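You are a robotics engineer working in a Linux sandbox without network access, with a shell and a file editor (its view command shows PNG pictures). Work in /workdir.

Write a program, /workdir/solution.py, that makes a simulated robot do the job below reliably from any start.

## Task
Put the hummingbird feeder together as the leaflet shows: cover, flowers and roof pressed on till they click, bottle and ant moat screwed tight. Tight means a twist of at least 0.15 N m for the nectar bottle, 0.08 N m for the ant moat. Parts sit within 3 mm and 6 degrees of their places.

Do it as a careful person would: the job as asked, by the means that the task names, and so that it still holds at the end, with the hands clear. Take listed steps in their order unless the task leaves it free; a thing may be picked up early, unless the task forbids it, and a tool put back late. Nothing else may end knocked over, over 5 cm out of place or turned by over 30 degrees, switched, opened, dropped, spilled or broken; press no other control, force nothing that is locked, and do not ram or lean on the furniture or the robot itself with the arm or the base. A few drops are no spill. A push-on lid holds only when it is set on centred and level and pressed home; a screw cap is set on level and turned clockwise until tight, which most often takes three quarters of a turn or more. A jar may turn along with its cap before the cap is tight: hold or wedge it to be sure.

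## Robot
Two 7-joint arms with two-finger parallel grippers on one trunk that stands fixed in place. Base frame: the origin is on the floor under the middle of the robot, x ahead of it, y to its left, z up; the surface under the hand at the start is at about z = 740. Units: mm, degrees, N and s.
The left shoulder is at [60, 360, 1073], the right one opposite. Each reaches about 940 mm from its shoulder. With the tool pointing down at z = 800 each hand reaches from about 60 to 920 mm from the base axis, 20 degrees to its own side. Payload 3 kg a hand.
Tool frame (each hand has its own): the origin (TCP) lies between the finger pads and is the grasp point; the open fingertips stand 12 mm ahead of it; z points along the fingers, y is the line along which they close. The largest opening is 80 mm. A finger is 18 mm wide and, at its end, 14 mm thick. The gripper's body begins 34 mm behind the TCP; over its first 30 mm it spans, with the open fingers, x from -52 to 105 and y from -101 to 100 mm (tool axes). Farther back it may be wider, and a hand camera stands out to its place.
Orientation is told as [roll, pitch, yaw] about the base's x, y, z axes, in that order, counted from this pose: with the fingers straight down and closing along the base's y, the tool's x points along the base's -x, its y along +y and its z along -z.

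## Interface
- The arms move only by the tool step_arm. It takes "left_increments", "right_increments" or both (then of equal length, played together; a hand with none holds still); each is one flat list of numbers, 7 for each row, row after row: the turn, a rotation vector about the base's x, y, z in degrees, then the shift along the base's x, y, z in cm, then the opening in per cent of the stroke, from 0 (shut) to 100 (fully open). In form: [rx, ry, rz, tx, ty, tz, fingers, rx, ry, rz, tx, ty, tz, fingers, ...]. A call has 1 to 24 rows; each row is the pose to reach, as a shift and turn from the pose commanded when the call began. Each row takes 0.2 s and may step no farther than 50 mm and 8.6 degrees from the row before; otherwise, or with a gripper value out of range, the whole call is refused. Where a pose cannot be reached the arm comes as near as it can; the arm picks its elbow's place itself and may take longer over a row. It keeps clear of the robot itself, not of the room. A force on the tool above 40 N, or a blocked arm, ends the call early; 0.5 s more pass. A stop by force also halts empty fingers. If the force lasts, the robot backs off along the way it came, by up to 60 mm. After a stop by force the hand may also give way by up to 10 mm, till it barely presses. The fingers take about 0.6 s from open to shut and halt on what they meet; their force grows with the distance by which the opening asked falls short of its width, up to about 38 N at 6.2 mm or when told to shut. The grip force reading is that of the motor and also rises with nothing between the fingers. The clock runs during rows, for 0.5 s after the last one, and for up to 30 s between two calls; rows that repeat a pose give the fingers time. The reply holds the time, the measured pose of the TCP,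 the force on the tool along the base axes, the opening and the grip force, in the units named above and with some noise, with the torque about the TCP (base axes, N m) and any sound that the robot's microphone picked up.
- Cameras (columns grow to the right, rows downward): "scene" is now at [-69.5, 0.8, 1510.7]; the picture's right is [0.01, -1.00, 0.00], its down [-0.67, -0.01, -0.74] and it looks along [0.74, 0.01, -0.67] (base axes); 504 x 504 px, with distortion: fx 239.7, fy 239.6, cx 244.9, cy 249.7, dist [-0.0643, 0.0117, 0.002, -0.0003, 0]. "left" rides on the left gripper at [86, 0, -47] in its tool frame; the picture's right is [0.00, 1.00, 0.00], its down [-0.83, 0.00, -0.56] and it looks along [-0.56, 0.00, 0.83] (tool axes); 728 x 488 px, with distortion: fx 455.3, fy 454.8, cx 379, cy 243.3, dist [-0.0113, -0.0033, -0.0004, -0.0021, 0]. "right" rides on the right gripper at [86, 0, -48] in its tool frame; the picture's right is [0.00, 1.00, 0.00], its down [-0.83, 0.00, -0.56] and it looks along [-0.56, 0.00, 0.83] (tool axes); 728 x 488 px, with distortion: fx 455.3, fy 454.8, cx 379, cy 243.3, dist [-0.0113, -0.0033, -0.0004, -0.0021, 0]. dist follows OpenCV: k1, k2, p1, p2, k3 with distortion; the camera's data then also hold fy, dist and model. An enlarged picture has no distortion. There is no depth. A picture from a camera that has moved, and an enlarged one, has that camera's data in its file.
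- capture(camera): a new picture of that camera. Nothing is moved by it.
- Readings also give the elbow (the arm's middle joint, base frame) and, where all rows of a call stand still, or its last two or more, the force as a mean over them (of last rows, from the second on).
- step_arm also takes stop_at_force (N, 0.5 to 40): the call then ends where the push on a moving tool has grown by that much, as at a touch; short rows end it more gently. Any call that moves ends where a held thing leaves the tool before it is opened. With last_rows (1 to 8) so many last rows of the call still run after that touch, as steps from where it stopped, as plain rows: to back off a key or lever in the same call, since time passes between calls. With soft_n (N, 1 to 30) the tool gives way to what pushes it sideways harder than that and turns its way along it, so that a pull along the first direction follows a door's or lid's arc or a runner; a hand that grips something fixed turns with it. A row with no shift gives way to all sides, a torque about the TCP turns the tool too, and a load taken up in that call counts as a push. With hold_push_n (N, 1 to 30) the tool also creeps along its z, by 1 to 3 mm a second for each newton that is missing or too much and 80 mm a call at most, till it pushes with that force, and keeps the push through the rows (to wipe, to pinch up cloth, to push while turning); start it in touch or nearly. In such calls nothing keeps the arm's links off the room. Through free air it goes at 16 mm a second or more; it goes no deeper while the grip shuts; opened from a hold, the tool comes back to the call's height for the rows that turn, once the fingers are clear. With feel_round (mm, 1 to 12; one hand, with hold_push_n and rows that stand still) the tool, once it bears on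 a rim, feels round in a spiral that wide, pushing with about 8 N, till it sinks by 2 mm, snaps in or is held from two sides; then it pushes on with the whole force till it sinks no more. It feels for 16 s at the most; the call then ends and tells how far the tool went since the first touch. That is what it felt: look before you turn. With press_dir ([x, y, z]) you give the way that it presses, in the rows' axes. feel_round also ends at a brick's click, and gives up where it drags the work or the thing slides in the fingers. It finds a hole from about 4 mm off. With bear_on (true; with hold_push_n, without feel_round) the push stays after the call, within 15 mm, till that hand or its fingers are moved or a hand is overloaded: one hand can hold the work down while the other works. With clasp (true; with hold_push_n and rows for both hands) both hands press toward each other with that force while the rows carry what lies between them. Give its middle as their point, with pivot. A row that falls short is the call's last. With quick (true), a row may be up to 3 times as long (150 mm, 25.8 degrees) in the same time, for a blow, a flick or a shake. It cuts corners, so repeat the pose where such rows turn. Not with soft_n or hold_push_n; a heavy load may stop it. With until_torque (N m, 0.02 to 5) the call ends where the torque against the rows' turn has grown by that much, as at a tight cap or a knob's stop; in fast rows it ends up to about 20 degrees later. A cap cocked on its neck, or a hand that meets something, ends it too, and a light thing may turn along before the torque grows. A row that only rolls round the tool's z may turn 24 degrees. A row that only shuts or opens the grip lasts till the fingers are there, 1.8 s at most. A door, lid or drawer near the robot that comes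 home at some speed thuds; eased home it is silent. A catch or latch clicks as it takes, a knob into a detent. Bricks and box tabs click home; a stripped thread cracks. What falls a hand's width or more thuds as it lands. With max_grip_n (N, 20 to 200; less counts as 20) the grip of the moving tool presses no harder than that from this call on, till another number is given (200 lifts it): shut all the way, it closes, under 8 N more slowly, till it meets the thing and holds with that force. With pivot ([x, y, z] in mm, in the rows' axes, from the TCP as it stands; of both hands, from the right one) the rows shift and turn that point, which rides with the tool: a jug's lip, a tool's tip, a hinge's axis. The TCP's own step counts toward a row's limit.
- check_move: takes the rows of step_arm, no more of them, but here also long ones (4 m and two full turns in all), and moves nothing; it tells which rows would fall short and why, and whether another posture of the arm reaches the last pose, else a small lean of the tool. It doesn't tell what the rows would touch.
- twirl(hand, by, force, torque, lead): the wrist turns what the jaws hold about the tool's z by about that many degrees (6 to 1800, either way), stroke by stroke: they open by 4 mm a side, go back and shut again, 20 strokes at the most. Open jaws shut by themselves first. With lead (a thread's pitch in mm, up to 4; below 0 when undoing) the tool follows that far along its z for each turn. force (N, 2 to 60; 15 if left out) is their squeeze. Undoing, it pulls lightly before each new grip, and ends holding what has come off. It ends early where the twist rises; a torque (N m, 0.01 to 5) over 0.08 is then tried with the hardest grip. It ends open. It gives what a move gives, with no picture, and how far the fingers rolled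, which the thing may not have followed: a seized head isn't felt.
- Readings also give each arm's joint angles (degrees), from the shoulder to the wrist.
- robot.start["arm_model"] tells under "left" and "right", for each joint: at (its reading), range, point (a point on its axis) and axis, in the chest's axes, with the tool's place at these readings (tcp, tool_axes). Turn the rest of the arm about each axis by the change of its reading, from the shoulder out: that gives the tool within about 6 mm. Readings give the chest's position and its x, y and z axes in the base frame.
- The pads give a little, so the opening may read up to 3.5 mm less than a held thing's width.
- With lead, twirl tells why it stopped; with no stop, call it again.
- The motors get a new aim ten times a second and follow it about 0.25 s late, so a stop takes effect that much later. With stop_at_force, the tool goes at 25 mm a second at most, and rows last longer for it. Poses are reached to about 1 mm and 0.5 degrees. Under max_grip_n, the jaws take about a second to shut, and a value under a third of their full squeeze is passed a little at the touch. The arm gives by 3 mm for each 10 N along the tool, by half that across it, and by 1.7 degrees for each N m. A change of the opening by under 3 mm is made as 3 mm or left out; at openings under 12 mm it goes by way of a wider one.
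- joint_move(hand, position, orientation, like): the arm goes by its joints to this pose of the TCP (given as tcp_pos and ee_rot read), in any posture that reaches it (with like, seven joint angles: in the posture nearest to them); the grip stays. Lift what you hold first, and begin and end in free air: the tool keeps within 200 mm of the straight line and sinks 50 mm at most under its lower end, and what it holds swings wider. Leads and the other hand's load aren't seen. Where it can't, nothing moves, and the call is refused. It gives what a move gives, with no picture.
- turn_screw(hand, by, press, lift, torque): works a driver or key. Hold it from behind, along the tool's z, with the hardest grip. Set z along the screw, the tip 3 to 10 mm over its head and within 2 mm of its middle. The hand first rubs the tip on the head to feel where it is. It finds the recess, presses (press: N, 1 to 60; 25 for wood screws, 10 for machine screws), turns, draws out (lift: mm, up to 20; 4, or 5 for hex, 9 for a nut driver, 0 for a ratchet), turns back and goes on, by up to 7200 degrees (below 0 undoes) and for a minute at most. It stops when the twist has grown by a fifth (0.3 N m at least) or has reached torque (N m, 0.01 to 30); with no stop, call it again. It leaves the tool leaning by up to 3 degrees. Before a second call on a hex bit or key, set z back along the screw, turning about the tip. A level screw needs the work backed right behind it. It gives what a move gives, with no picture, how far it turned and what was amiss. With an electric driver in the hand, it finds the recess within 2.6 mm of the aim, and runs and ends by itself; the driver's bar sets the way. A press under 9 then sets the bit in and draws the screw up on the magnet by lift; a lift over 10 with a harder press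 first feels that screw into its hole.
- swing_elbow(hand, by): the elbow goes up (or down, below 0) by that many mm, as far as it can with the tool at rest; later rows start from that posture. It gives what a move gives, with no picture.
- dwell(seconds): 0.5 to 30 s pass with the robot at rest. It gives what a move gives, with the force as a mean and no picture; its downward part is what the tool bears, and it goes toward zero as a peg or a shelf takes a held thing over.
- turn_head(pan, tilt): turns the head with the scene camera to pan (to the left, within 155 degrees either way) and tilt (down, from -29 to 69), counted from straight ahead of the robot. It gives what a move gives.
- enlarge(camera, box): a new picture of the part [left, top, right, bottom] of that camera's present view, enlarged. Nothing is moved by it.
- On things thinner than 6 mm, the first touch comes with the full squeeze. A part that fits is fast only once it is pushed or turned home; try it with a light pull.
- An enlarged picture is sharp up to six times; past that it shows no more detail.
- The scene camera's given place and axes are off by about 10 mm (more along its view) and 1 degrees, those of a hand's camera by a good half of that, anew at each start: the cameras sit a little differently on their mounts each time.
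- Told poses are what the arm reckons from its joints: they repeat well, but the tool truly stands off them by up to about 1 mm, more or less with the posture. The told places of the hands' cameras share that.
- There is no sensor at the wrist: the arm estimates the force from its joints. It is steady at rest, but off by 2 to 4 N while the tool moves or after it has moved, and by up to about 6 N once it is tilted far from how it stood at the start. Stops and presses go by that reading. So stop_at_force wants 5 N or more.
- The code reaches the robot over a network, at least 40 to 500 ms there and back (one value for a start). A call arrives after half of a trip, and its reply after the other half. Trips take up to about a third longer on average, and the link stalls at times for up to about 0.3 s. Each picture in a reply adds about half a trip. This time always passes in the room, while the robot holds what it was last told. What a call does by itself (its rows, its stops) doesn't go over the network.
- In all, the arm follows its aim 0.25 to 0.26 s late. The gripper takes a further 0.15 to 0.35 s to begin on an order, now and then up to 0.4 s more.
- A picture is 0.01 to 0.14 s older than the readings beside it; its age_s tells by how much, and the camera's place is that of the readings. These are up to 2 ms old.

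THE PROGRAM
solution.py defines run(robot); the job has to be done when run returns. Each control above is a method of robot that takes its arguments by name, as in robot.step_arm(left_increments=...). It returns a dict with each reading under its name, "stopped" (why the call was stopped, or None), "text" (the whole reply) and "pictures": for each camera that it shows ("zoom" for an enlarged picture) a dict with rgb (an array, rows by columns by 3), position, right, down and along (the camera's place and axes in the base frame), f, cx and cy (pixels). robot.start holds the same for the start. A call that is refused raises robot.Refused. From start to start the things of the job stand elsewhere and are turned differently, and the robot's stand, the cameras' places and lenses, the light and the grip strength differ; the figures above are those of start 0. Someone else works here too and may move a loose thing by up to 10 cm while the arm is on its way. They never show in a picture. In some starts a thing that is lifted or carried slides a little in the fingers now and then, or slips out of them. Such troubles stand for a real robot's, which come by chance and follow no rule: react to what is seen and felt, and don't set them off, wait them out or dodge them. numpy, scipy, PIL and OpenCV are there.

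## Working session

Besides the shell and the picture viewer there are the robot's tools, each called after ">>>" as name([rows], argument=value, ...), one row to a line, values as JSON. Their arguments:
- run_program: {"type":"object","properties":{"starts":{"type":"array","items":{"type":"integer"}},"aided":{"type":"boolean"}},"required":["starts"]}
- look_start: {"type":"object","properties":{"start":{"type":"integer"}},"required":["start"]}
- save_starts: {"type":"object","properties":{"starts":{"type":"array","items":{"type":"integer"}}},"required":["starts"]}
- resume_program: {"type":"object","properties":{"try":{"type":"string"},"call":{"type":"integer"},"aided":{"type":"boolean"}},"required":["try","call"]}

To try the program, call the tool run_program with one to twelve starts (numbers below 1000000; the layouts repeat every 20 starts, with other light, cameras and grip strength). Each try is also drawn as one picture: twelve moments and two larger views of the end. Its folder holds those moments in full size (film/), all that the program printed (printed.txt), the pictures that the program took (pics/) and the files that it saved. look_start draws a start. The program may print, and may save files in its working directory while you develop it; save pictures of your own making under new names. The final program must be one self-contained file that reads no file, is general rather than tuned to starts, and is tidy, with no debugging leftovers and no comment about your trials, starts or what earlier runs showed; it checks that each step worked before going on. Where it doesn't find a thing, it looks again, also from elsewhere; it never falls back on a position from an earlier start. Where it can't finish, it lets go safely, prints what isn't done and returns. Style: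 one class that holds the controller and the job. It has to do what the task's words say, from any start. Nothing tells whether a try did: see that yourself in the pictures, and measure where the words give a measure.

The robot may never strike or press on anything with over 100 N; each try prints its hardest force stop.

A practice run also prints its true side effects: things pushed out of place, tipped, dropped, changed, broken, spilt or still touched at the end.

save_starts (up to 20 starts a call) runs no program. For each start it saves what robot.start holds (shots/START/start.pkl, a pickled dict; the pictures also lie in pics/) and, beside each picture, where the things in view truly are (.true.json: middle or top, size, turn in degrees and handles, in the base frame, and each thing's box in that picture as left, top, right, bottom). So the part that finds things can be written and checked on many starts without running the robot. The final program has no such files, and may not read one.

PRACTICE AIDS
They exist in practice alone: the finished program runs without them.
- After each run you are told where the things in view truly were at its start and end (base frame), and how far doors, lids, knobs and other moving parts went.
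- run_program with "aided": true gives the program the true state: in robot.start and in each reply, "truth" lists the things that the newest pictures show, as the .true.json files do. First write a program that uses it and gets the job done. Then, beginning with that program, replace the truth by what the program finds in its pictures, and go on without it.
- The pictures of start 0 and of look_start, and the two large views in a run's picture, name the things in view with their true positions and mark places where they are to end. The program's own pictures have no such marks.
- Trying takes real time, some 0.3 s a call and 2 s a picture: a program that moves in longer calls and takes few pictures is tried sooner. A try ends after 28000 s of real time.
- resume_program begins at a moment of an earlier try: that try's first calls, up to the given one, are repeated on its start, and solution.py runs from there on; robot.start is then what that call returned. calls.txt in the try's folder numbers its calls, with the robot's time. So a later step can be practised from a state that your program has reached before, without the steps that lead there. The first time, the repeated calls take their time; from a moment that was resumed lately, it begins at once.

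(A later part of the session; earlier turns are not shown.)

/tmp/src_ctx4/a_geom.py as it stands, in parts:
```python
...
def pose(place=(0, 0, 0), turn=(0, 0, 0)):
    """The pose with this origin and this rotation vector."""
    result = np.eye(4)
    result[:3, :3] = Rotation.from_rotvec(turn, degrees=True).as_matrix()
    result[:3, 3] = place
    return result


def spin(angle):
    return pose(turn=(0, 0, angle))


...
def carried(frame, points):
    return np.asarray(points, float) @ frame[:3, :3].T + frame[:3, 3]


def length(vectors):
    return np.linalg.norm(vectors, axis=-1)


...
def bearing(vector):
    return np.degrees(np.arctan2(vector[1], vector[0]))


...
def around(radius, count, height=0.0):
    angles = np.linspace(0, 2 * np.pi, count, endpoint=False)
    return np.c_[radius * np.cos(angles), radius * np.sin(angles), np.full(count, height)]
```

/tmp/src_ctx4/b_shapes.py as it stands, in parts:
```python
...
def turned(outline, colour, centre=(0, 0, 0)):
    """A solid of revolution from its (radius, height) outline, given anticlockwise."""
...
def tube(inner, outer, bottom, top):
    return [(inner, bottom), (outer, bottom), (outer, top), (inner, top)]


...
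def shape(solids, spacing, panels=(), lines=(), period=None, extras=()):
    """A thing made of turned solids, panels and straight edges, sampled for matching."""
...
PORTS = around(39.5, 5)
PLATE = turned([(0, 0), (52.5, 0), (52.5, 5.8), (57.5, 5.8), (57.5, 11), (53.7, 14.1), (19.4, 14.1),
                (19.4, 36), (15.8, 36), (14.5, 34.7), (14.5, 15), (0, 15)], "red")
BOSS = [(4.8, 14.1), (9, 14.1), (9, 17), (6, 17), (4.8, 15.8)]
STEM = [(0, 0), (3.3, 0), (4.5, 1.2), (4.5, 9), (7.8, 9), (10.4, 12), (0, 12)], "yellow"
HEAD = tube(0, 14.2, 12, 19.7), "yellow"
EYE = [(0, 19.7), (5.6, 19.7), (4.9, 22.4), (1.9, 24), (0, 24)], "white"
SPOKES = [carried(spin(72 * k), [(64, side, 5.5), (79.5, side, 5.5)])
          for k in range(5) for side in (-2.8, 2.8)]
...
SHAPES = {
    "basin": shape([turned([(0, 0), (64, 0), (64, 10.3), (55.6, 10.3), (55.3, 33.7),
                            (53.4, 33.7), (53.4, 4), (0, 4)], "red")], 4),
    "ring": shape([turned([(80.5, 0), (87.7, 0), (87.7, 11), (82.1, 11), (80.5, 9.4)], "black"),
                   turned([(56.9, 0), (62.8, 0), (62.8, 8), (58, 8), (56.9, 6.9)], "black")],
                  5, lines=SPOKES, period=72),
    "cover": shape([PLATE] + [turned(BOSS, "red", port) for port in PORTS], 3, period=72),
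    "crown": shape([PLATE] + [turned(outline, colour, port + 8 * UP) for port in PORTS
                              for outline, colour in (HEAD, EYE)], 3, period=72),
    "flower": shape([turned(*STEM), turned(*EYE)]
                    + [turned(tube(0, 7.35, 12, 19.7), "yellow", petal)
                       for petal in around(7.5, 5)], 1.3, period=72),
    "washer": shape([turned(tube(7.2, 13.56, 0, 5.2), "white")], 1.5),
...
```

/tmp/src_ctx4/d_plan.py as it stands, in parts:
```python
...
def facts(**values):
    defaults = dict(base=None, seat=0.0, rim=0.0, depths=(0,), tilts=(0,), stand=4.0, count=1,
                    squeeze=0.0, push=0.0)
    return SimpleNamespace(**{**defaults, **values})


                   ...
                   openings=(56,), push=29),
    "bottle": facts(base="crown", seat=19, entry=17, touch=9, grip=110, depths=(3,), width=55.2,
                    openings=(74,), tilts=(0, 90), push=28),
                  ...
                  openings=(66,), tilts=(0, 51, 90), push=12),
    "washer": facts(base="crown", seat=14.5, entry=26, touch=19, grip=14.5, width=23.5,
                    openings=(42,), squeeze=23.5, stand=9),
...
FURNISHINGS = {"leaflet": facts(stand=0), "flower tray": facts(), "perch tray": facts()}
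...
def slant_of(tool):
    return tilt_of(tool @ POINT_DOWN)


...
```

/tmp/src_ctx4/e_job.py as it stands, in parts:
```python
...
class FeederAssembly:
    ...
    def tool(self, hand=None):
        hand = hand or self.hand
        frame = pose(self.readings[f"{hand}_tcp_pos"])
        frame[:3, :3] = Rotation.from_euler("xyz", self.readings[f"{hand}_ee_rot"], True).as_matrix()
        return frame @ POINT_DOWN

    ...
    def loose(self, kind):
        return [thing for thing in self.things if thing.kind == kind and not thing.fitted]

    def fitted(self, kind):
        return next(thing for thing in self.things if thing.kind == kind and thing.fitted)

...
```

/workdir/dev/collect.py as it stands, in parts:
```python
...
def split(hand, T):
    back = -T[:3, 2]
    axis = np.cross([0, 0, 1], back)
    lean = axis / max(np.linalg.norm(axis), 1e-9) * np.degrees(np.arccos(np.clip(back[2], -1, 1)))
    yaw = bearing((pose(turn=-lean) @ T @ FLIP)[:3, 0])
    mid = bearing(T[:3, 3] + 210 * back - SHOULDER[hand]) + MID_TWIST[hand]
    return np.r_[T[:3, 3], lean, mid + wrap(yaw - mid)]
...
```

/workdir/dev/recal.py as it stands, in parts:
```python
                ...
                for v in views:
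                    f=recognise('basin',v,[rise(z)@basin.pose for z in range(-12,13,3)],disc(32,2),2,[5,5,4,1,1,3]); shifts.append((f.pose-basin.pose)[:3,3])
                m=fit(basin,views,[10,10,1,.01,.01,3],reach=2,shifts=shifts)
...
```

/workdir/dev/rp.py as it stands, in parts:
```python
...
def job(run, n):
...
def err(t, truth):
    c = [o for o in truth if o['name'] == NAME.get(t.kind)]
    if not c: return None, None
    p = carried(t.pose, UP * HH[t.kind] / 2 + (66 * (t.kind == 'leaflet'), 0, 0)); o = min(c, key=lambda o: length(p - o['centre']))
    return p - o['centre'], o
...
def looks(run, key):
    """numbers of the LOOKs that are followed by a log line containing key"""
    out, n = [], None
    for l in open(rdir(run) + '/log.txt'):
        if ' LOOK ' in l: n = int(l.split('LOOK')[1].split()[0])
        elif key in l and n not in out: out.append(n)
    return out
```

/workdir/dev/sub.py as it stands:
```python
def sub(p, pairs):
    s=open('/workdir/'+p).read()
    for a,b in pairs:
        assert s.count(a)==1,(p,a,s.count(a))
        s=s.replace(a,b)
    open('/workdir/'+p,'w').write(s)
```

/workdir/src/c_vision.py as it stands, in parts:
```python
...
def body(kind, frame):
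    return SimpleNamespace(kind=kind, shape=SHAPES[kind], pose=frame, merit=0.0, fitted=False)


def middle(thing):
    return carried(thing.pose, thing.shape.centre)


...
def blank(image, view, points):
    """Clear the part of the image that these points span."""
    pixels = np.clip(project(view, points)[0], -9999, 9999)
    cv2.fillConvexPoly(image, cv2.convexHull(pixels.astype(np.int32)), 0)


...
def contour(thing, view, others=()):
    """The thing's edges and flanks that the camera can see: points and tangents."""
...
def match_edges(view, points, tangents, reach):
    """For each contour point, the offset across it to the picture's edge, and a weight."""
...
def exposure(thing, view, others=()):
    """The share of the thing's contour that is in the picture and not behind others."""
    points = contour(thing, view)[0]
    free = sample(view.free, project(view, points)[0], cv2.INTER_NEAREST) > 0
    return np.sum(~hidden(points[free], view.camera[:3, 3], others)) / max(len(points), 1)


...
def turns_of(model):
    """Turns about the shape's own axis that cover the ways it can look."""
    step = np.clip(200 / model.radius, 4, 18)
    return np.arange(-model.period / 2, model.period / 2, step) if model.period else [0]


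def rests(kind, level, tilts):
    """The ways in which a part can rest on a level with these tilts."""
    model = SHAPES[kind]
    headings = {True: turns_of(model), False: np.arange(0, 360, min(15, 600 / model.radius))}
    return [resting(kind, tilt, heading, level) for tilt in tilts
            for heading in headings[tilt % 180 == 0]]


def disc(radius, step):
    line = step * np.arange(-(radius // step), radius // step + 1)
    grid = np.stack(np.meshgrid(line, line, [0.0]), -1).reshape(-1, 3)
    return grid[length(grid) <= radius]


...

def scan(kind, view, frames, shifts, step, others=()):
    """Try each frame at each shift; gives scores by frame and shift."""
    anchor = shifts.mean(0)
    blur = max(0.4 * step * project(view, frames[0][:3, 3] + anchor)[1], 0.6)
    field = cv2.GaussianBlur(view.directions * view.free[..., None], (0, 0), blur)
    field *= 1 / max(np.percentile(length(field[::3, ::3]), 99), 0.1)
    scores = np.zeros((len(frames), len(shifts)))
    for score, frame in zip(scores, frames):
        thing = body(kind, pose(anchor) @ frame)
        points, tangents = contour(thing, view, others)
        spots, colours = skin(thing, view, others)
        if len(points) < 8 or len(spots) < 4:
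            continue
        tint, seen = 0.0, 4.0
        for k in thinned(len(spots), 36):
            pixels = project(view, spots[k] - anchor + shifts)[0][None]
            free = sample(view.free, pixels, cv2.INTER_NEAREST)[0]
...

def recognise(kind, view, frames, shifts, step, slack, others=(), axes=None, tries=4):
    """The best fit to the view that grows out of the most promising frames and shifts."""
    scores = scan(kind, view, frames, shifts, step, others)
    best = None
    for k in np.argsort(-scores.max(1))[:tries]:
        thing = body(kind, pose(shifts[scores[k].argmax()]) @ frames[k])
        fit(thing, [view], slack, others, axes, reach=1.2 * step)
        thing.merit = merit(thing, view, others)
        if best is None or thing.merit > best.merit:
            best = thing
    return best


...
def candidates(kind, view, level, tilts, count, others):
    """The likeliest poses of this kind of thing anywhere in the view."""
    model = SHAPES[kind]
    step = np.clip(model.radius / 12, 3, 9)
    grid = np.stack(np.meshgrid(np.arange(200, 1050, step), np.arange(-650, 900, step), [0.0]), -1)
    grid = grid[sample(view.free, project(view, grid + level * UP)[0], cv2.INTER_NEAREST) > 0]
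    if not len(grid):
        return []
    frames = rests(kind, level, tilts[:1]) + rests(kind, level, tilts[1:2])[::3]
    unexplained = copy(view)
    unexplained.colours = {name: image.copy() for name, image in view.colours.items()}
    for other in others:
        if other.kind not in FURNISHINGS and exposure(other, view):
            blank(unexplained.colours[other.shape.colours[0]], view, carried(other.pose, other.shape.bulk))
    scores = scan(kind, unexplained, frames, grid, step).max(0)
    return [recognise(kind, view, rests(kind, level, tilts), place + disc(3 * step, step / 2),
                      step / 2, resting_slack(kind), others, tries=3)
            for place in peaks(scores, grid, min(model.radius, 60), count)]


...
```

View /workdir/pics/a.png

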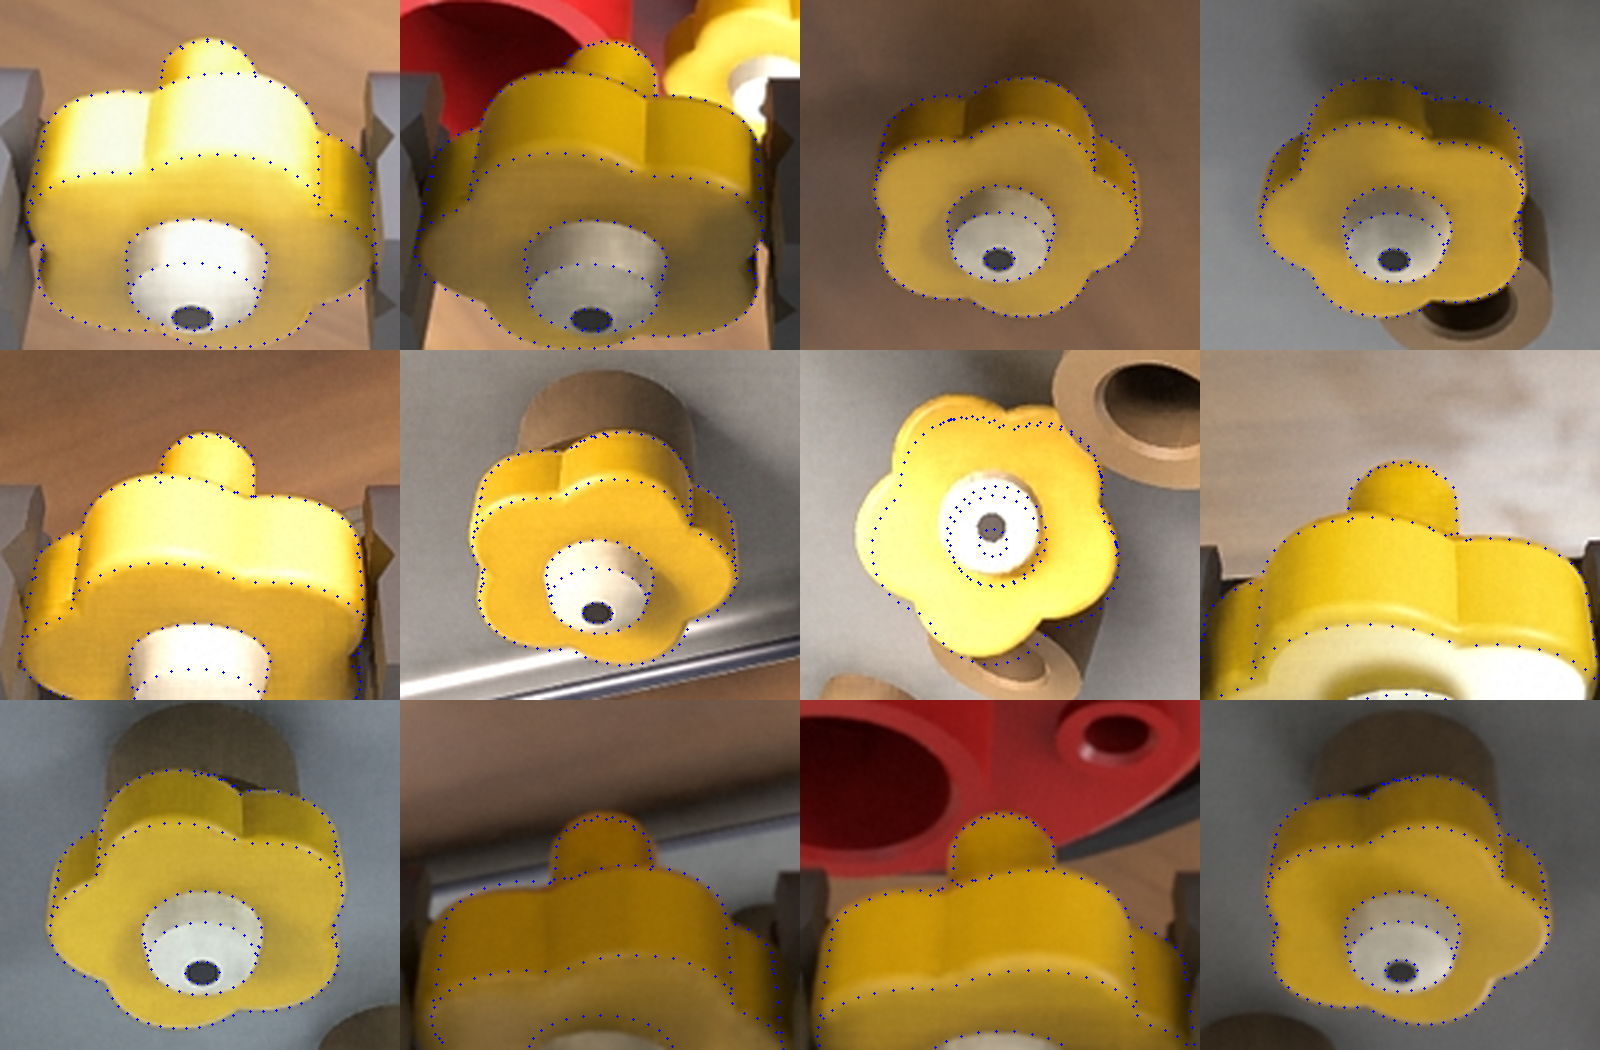

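```bash
cd /workdir; cat > /tmp/z.py <<'E'
exec(open('dev/rp.py').read())
np.set_printoptions(precision=2)
data=[]
for run in ['023_0','023_4','023_10','023_11']:
    for n in looks(run,'held flower')[:4]+looks(run,'observe True flower')[:16]+looks(run,'inspect z')[2:9]:
        j,v=job(run,n)
        if slant_of(v.tool)>5: continue
        if j.grip is not None and j.work.kind=='flower': t,k=j.work,'held'
        elif j.work is not None and j.work.kind=='flower': t,k=j.work,'loose'
        elif v.tool[2,3]<880 and j.loose('flower'):
            t,k=min(j.loose('flower'),key=lambda t:length(middle(t)-v.tool[:3,3])),'loose'
            if length((middle(t)-v.tool[:3,3])[:2])>20: continue
        else: continue
        e,o=err(t,v.truth)
        if o['tilt']>1 or length(e)>8: continue
        c=np.array(o['centre'],float); 
        if c[2]==759: c[2]=758.6
        t.pose=pose(c-12*UP)@spin(o['yaw']+36)
        data.append((run,n,k,t,v))
print(len(data),''.join(d[2][0] for d in data))
SL=[1,1,.15,.5,.5,2]
def score(sh,verbose=False):
    out={'held':[],'loose':[]}
    for run,n,k,t,v in data:
        b=body('flower',t.pose); b.shape=sh
        fit(b,[v],SL,reach=1.5)
        pts,tg=contour(b,v); m=match_edges(v,pts,tg,1.0); e=m.offsets/m.scale
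        out[k].append((m.weights*np.exp(-(e/.3)**2)).sum()/m.free.sum())
    return np.array([np.mean(out['held']),np.mean(out['loose'])])
def mk(pb,pt,pr,po,sr,sc,e0,e1,ez,e2,top):
    stem=[(0,0),(sr-sc,0),(sr,sc),(sr,9),(7.8,9),(10.4,pb),(0,pb)]
    return shape([turned(stem,'yellow'),turned([(0,pt),(e0,pt),(e1,ez),(e2,top),(0,top)],'white')]+[turned(tube(0,pr,pb,pt),'yellow',p) for p in around(po-pr,5)],1.3,period=72)
P=dict(pb=12.4,pt=19.7,pr=7.5,po=14.6,sr=4.4,sc=1.2,e0=5.7,e1=5.0,ez=22.8,e2=1.55,top=24.2)
best=score(mk(**P)); print(best)
for step in (.25,.12):
  for k in P:
    for s in (step,-step):
        while True:
            Q={**P,k:P[k]+s*(2 if k=='pr' else 1)}; sc=score(mk(**Q))
            if sc.sum()>best.sum()+.003: P,best=Q,sc; print(k,round(P[k],2),sc*10,flush=True)
            else: break
print(P)
sh=mk(**P); E=[]
for run,n,k,t,v in data:
    b=body('flower',t.pose); b.shape=sh; fit(b,[v],[3,3,3,1,1,4],reach=1.5)
    e=(b.pose-t.pose)[:3,3]@v.tool[:3,:3]; E.append(e); print(run,n,k,e)
print(np.mean(E,0),np.std(E,0))
E
timeout 578 python3 /tmp/z.py
```

```text
70 hhhhlllllllllllllllhhhhlllllllllllllllhhhlllllllllllllhhllllllllllllll
[0.44 0.64]
po 14.85 [4.11 6.77]
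e0 5.95 [4.34 6.71]
ez 22.55 [4.46 6.65]
pt 19.58 [4.43 6.76]
e1 5.12 [4.5  6.77]
top 24.32 [4.6  6.76]
top 24.44 [4.62 6.78]
{'pb': 12.4, 'pt': 19.58, 'pr': 7.5, 'po': 14.85, 'sr': 4.4, 'sc': 1.2, 'e0': 5.95, 'e1': 5.12, 'ez': 22.55, 'e2': 1.55, 'top': 24.44}
023_0 28 held [ 1.23 -0.18 -0.07]
023_0 33 held [ 0.81  0.28 -0.47]
023_0 38 held [ 1.02 -0.03 -0.02]
023_0 43 held [1.36 0.45 0.36]
023_0 26 loose [0.01 0.4  1.45]
023_0 27 loose [0.25 0.04 0.68]
023_0 31 loose [-0.54  0.83  1.6 ]
023_0 32 loose [-0.11 -0.2   1.03]
023_0 36 loose [ 0.07 -0.11  1.83]
023_0 37 loose [ 0.35 -0.14  0.42]
023_0 42 loose [ 0.59  0.42 -0.03]
023_0 47 loose [0.23 0.67 0.57]
023_0 29 loose [ 0.69 -0.02 -0.32]
023_0 30 loose [ 0.45  0.29 -0.18]
023_0 34 loose [ 0.26  0.49 -0.07]
023_0 35 loose [ 0.44 -0.08 -0.14]
023_0 39 loose [0.59 0.32 0.68]
023_0 40 loose [-0.03  0.39 -0.32]
023_0 44 loose [0.59 0.52 0.67]
023_4 28 held [ 2.22 -0.82 -0.18]
023_4 33 held [ 1.79 -0.86  0.8 ]
023_4 38 held [ 1.33 -0.01  0.79]
023_4 43 held [ 1.14  0.46 -1.44]
023_4 26 loose [ 0.35 -0.84  2.88]
023_4 27 loose [ 1.3  -0.95  1.54]
023_4 31 loose [ 0.69 -0.95  1.71]
023_4 32 loose [ 0.52 -0.62  0.23]
023_4 36 loose [ 1.02 -0.12  1.79]
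023_4 37 loose [ 0.91 -0.68  1.78]
023_4 41 loose [ 0.95 -0.34  1.7 ]
023_4 42 loose [ 1.72 -0.91  1.12]
023_4 29 loose [ 0.51 -1.22  2.53]
023_4 30 loose [ 0.03 -0.67  1.43]
023_4 34 loose [ 0.02 -0.05  1.13]
023_4 35 loose [0.86 0.01 1.58]
023_4 39 loose [ 0.98 -0.61  1.15]
023_4 40 loose [0.24 0.5  1.1 ]
023_4 44 loose [ 0.69 -0.35  1.71]
023_10 33 held [ 2.63 -0.59 -2.08]
023_10 38 held [ 1.98 -0.67 -1.67]
023_10 43 held [-4.    0.01  2.62]
023_10 31 loose [ 0.23 -0.73 -0.87]
023_10 32 loose [ 0.65 -0.45 -0.6 ]
023_10 36 loose [ 0.08 -0.39 -0.61]
023_10 37 loose [ 0.54 -0.61 -1.08]
023_10 41 loose [ 0.55 -0.04 -0.03]
023_10 42 loose [ 0.71 -0.19 -0.65]
023_10 34 loose [ 0.85 -0.6  -1.29]
023_10 35 loose [ 0.96  0.01 -1.88]
023_10 39 loose [ 1.4  -0.84 -1.07]
023_10 40 loose [ 1.03 -0.59 -1.84]
023_10 44 loose [1.04 0.45 0.31]
023_10 45 loose [ 1.01  0.22 -0.45]
023_10 50 loose [-0.04  0.09  0.34]
023_11 31 held [-3.59  0.23  3.34]
023_11 32 held [ 3.11  0.13 -0.57]
023_11 30 loose [ 0.29  0.43 -0.03]
023_11 39 loose [ 0.47 -0.23 -0.65]
023_11 40 loose [ 0.16 -0.41 -0.35]
023_11 49 loose [-0.03 -0.51  0.64]
023_11 50 loose [ 0.11 -0.36 -0.37]
023_11 54 loose [-1.13 -0.24  1.21]
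023_11 55 loose [-0.55 -0.32  0.08]
023_11 37 loose [ 1.36  0.66 -0.63]
023_11 38 loose [ 1.14  0.58 -1.54]
023_11 52 loose [ 0.46 -0.14  1.02]
023_11 53 loose [ 0.43 -0.54  0.11]
023_11 61 loose [ 0.74 -0.11  0.65]
023_11 62 loose [1.01 0.26 0.06]
023_11 71 loose [-0.03 -0.4   0.85]
[ 0.56 -0.15  0.34] [1.02 0.48 1.16]
```

```bash
cd /workdir; cat > /tmp/e.py <<'E'
exec(open('dev/sub.py').read())
sub('src/b_shapes.py',[
('''STEM = [(0, 0), (3.3, 0), (4.5, 1.2), (4.5, 9), (7.8, 9), (10.4, 12), (0, 12)], "yellow"
HEAD = tube(0, 14.2, 12, 19.7), "yellow"
EYE = [(0, 19.7), (5.6, 19.7), (4.9, 22.4), (1.9, 24), (0, 24)], "white"
''','''STEM = [(0, 0), (3.2, 0), (4.4, 1.2), (4.4, 9), (7.8, 9), (10.4, 12.4), (0, 12.4)], "yellow"
HEAD = tube(0, 14.3, 12.4, 19.6), "yellow"
EYE = [(0, 19.6), (5.9, 19.6), (5.1, 22.6), (1.55, 24.3), (0, 24.3)], "white"
COVERS = [  # by the number of flowers that are in
    shape([PLATE] + [turned(BOSS, "red", port) for port in PORTS[count:]]
          + [turned(*solid, port + 8 * UP) for port in PORTS[:count] for solid in (HEAD, EYE)],
          3, period=360 if count % 5 else 72) for count in range(6)]
'''),
('''    "cover": shape([PLATE] + [turned(BOSS, "red", port) for port in PORTS], 3, period=72),
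    "crown": shape([PLATE] + [turned(outline, colour, port + 8 * UP) for port in PORTS
                              for outline, colour in (HEAD, EYE)], 3, period=72),
''','''    "cover": COVERS[0],
'''),
('''turned(tube(0, 7.35, 12, 19.7), "yellow", petal)
                       for petal in around(7.5, 5)]''','''turned(tube(0, 7.5, 12.4, 19.6), "yellow", petal)
                       for petal in around(7.3, 5)]'''),
])
sub('src/c_vision.py',[
('''def middle(thing):''','''def placed(thing, frame):
    return SimpleNamespace(**{**vars(thing), "pose": frame})


def middle(thing):'''),
('def scan(kind, view, frames, shifts, step, others=()):','def scan(model, view, frames, shifts, step, others=()):'),
('thing = body(kind, pose(anchor) @ frame)','thing = placed(model, pose(anchor) @ frame)'),
('def recognise(kind, view,','def recognise(model, view,'),
('scores = scan(kind, view, frames, shifts, step, others)','scores = scan(model, view, frames, shifts, step, others)'),
('thing = body(kind, pose(shifts[scores[k].argmax()]) @ frames[k])','thing = placed(model, pose(shifts[scores[k].argmax()]) @ frames[k])'),
('''    model = SHAPES[kind]
    step = np.clip(model.radius / 12, 3, 9)''','''    model = body(kind, np.eye(4))
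    step = np.clip(model.shape.radius / 12, 3, 9)'''),
('scores = scan(kind, unexplained,','scores = scan(model, unexplained,'),
('return [recognise(kind, view, rests(','return [recognise(model, view, rests('),
('min(model.radius, 60), count)]','min(model.shape.radius, 60), count)]'),
('''        if other.kind not in FURNISHINGS and exposure(other, view):
            blank(unexplained.colours[other.shape.colours[0]], view, carried(other.pose, other.shape.bulk))
''','''        if other.kind not in FURNISHINGS and exposure(other, view):
            for solid in other.shape.solids:
                rims = np.vstack([around(radius, 16, height) for radius, height in solid.outline])
                blank(unexplained.colours[solid.colour], view, carried(other.pose, rims + solid.centre))
'''),
])
sub('src/d_plan.py',[
('"bottle": facts(base="crown"','"bottle": facts(base="cover"'),
('"washer": facts(base="crown"','"washer": facts(base="cover"'),
])
E
python3 /tmp/e.py; sed -i "s/recognise('basin',/recognise(basin,/" dev/recal.py
cat > /tmp/z.py <<'E'
exec(open('dev/rp.py').read())
for run in ['023_0','023_4','023_10']:
    for n in looks(run,'feeder True cover')[1:]:
        j,v=job(run,n)
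        cov=j.fitted('cover'); k=5-len(j.ports)
        if j.work is not None and j.work.fitted and not j.grip is not None and n%2: k+=1
        e,o=err(cov,v.truth)
        if n==looks(run,'feeder True cover')[1]: y0=bearing(cov.pose[:3,0])-o['yaw']
        cov.shape=COVERS[k]; cov.pose=pose(cov.pose[:3,3])@spin(o['yaw']+y0+5)
        others=[t for t in j.things if t is not cov and not (t.kind=='flower' and t.fitted and (t is not j.work or k>5-len(j.ports))) and length((t.pose-cov.pose)[:2,3])<150]
        place=cov.pose[:3,3]*[1,1,0]; t0=time.time()
        f=recognise(cov,v,[pose(-place)@cov.pose@spin(t) for t in turns_of(cov.shape) if abs(t)<=36],place+disc(8,1.5),1.5,[4,4,.3,.01,.01,4],others,tries=2)
        print(run,n,k,'yawerr %.1f'%(bearing(f.pose[:3,0])-o['yaw']-y0),'m%.2f'%f.merit,err(f,v.truth)[0],'%.1fs'%(time.time()-t0))
E
python3 /tmp/z.py
```

```text
023_0 28 0 yawerr -0.3 m0.87 [-0.2 -1.   0.4] 1.1s
023_0 29 1 yawerr -0.3 m0.86 [-0.4 -0.5  0.7] 1.2s
023_0 30 0 yawerr -0.3 m0.91 [-0.4 -0.2  0.6] 0.8s
023_0 33 1 yawerr -0.3 m0.83 [ 0.3 -0.5  0.5] 0.9s
023_0 34 1 yawerr 0.3 m0.82 [-0.3 -0.5  0.6] 0.8s
023_0 35 2 yawerr 0.3 m0.79 [ 0.2 -0.7  0.7] 0.8s
023_0 38 2 yawerr 0.1 m0.83 [ 1.6 -0.8  0.4] 0.9s
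023_0 39 3 yawerr 0.4 m0.75 [ 0.6 -0.2  0.5] 0.9s
023_0 40 2 yawerr 0.3 m0.81 [ 0.  -0.8  0.6] 0.9s
023_0 43 3 yawerr 0.2 m0.85 [-0.8 -1.2  0.5] 1.3s
023_0 44 3 yawerr -0.2 m0.74 [-0.9 -0.5  0.6] 0.9s
023_0 45 4 yawerr -0.3 m0.75 [-0.4 -0.3  0.6] 0.9s
023_0 48 4 yawerr -0.5 m0.80 [ 0.3 -1.1  0.6] 0.9s
023_0 49 5 yawerr -0.1 m0.70 [ 0.1 -0.7  0.6] 0.9s
023_0 50 4 yawerr 0.6 m0.70 [ 0.3 -1.3  0.7] 1.0s
023_4 28 0 yawerr 0.2 m0.87 [ 0.1 -1.4  0.1] 0.8s
023_4 29 1 yawerr 0.3 m0.84 [ 0.3 -1.2  0.3] 0.8s
023_4 30 0 yawerr 0.3 m0.88 [-0.6 -1.3  0.4] 0.8s
023_4 33 1 yawerr 0.4 m0.84 [ 0.2 -1.6  0.3] 0.8s
023_4 34 1 yawerr 0.4 m0.84 [ 0.2 -0.5  0.4] 0.9s
023_4 35 2 yawerr 0.5 m0.82 [ 0.2 -1.3  0.3] 0.9s
023_4 38 2 yawerr 0.5 m0.82 [ 0.6 -0.7  0.3] 0.9s
023_4 39 3 yawerr 0.4 m0.85 [1.1 0.4 0.3] 0.9s
023_4 40 2 yawerr 0.3 m0.86 [ 0.9 -0.3  0.2] 0.9s
023_4 43 3 yawerr 0.1 m0.77 [-0.  -2.2  0. ] 0.9s
023_4 44 3 yawerr 0.1 m0.81 [-0.8 -1.2  0.3] 0.9s
023_4 45 4 yawerr 0.2 m0.79 [ 0.1 -0.6  0.3] 0.9s
023_4 48 4 yawerr 0.4 m0.79 [ 1.3 -1.3  0.4] 1.2s
023_4 49 5 yawerr -0.4 m0.77 [-0.3 -1.   0.4] 0.9s
023_4 50 4 yawerr 0.3 m0.80 [ 0.7 -1.7  0.4] 1.0s
023_10 33 0 yawerr -0.4 m0.84 [-0.7  0.6  1.4] 0.8s
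023_10 34 0 yawerr -0.3 m0.78 [0.3 1.3 1.6] 0.8s
023_10 35 1 yawerr 0.5 m0.80 [0.1 0.8 1.7] 0.9s
023_10 38 1 yawerr -0.6 m0.74 [-1.2  1.   1.4] 0.9s
023_10 39 2 yawerr 0.5 m0.78 [-0.7  1.1  1.6] 0.9s
023_10 40 1 yawerr 0.4 m0.75 [-0.7  0.8  1.7] 0.9s
023_10 43 2 yawerr 0.6 m0.82 [1.2 0.4 1.3] 0.9s
023_10 44 2 yawerr 0.6 m0.86 [0.9 0.1 1.3] 0.9s
023_10 45 3 yawerr 0.5 m0.83 [ 0.9 -0.5  1.3] 0.9s
023_10 48 3 yawerr 0.3 m0.80 [ 1.  -2.3  0.7] 0.8s
023_10 49 3 yawerr 0.2 m0.78 [ 0.  -1.9  0.6] 1.1s
023_10 50 3 yawerr 0.6 m0.77 [-0.  -0.9  1.3] 1.0s
023_10 51 4 yawerr 0.5 m0.77 [-0.1 -1.2  1.3] 1.1s
023_10 54 4 yawerr 0.6 m0.74 [ 1.6 -1.   0.8] 0.9s
023_10 55 5 yawerr 0.5 m0.76 [ 1.4 -0.9  1.3] 1.3s
```

```bash
cd /workdir; cat > solution.py <<'E'
def run(robot):
    s=robot.start
    h='left' if s['left_tcp_pos'][2]<900 else 'right'
    def show(r):
        print([l for l in r['text'].split('\n') if not l.startswith(('left_','right_','chest','head','left joints','right joints','truth'))], r[h+'_tcp_pos'], r[h+'_ee_rot'], r[h+'_wrist_force'], r[h+'_grip_width'])
        t=r.get('truth'); t=t['things'] if isinstance(t,dict) else t
        print([(o['name'],o['centre'],o['tilt']) for o in t or [] if o['name'] in ('feeder cover','feeder flower') and abs(o['centre'][2]-790)<20])
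    show(s)
    r=robot.step_arm(**{h+'_increments':[0,0,0,0,0,0,0]*4},hold_push_n=10,feel_round=5,press_dir=[0,0,-1]); show(r)
    r=robot.step_arm(**{h+'_increments':[0,0,0,0,0,0,0]*12},hold_push_n=25,press_dir=[0,0,-1]); show(r)
    r=robot.enlarge(camera=h,box=[0,0,728,488]); print(list(r)); show(r)
E
```

```text
(no output)
```

>>> resume_program(try="runs/023_start11", call=108, aided=true)

```text
start 11: the program crashed; ended at 283 s after 3 calls; force stops 0; side effects: feeder flower is still touched; picture: runs/024_start11/film.png
truly, at the start (base frame, mm): feeder basin middle [816.0, 240.0, 757.0], turned 95.0 degrees; perch ring middle [742.0, 639.0, 757.0], turned -106.0 degrees; neck washer middle [634.0, 519.0, 754.0], turned -106.0 degrees; feeder cover middle [770.0, 42.0, 762.0], turned -96.0 degrees; feeder flower middle [648.0, 91.0, 759.0], turned -96.0 degrees; feeder flower middle [658.0, -15.0, 756.0], turned -19.0 degrees; feeder flower middle [571.0, -95.0, 751.0], turned 45.0 degrees; feeder flower middle [637.0, -77.0, 759.0], turned -27.0 degrees; feeder flower middle [626.0, -132.0, 759.0], turned -4.0 degrees; nectar bottle middle [775.0, -69.0, 808.0], turned -96.0 degrees; copper roof middle [754.0, 484.0, 769.0], turned -106.0 degrees; ant moat middle [708.0, -133.0, 775.0], turned -96.0 degrees; flower tray middle [718.0, -29.0, 751.0], turned -96.0 degrees
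truly, at the end (base frame, mm): feeder basin middle [455.0, 57.0, 757.0], turned -53.0 degrees; perch ring middle [455.0, 57.0, 756.0], turned -153.0 degrees; neck washer middle [634.0, 519.0, 754.0], turned -106.0 degrees; feeder cover middle [456.0, 57.0, 786.0], turned -123.0 degrees; feeder flower middle [648.0, 91.0, 759.0], turned -96.0 degrees; feeder flower middle [658.0, -15.0, 756.0], turned -19.0 degrees; feeder flower middle [571.0, -95.0, 751.0], turned 45.0 degrees; feeder flower middle [492.0, 61.0, 797.0], turned 32.0 degrees; feeder flower middle [626.0, -132.0, 759.0], turned -4.0 degrees; nectar bottle middle [775.0, -69.0, 808.0], turned -96.0 degrees; copper roof middle [754.0, 484.0, 769.0], turned -106.0 degrees; ant moat middle [708.0, -133.0, 775.0], turned -96.0 degrees; flower tray middle [718.0, -29.0, 751.0], turned -96.0 degrees
['time: 262.9', "stopped in row 7 (left hand): the force on the tool changed by as much as was asked; the commanded pose now lies on the row's line, as far along as the tool got"] [486.6, 65.3, 803.7] [0.5, -0.8, -22.4] [-0.5, 0.0, -1.4] 28.4
[('feeder cover', [451.0, 60.0, 786.0], 0), ('feeder flower', [486.0, 65.0, 797.0], 1)]
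['time: 280.0', 'the left tool went since the first touch: [4.6, -3.1, -0.1]'] [491.2, 61.6, 803.8] [0.5, -1.1, -22.4] [0.4, 3.7, 6.0] 28.4
[('feeder cover', [456.0, 58.0, 786.0], 0), ('feeder flower', [491.0, 62.0, 797.0], 1)]
['time: 283.0'] [493.0, 60.4, 802.8] [0.4, -1.5, -22.4] [-1.8, 3.6, 26.4] 28.4
[('feeder cover', [456.0, 57.0, 786.0], 0), ('feeder flower', [492.0, 61.0, 797.0], 6)]
['stopped', 'text', '0.98 times; it has an f, cx and cy of its own', 'truth', 'pictures']
Traceback (most recent call last):
  File "solution.py", line 11, in run
    r=robot.enlarge(camera=h,box=[0,0,728,488]); print(list(r)); show(r)
                                                                 ~~~~^^^
  File "solution.py", line 5, in show
    print([l for l in r['text'].split('\n') if not l.startswith(('left_','right_','chest','head','left joints','right joints','truth'))], r[h+'_tcp_pos'], r[h+'_ee_rot'], r[h+'_wrist_force'], r[h+'_grip_width'])
                                                                                                                                          ~^^^^^^^^^^^^^^
KeyError: 'left_tcp_pos'
```

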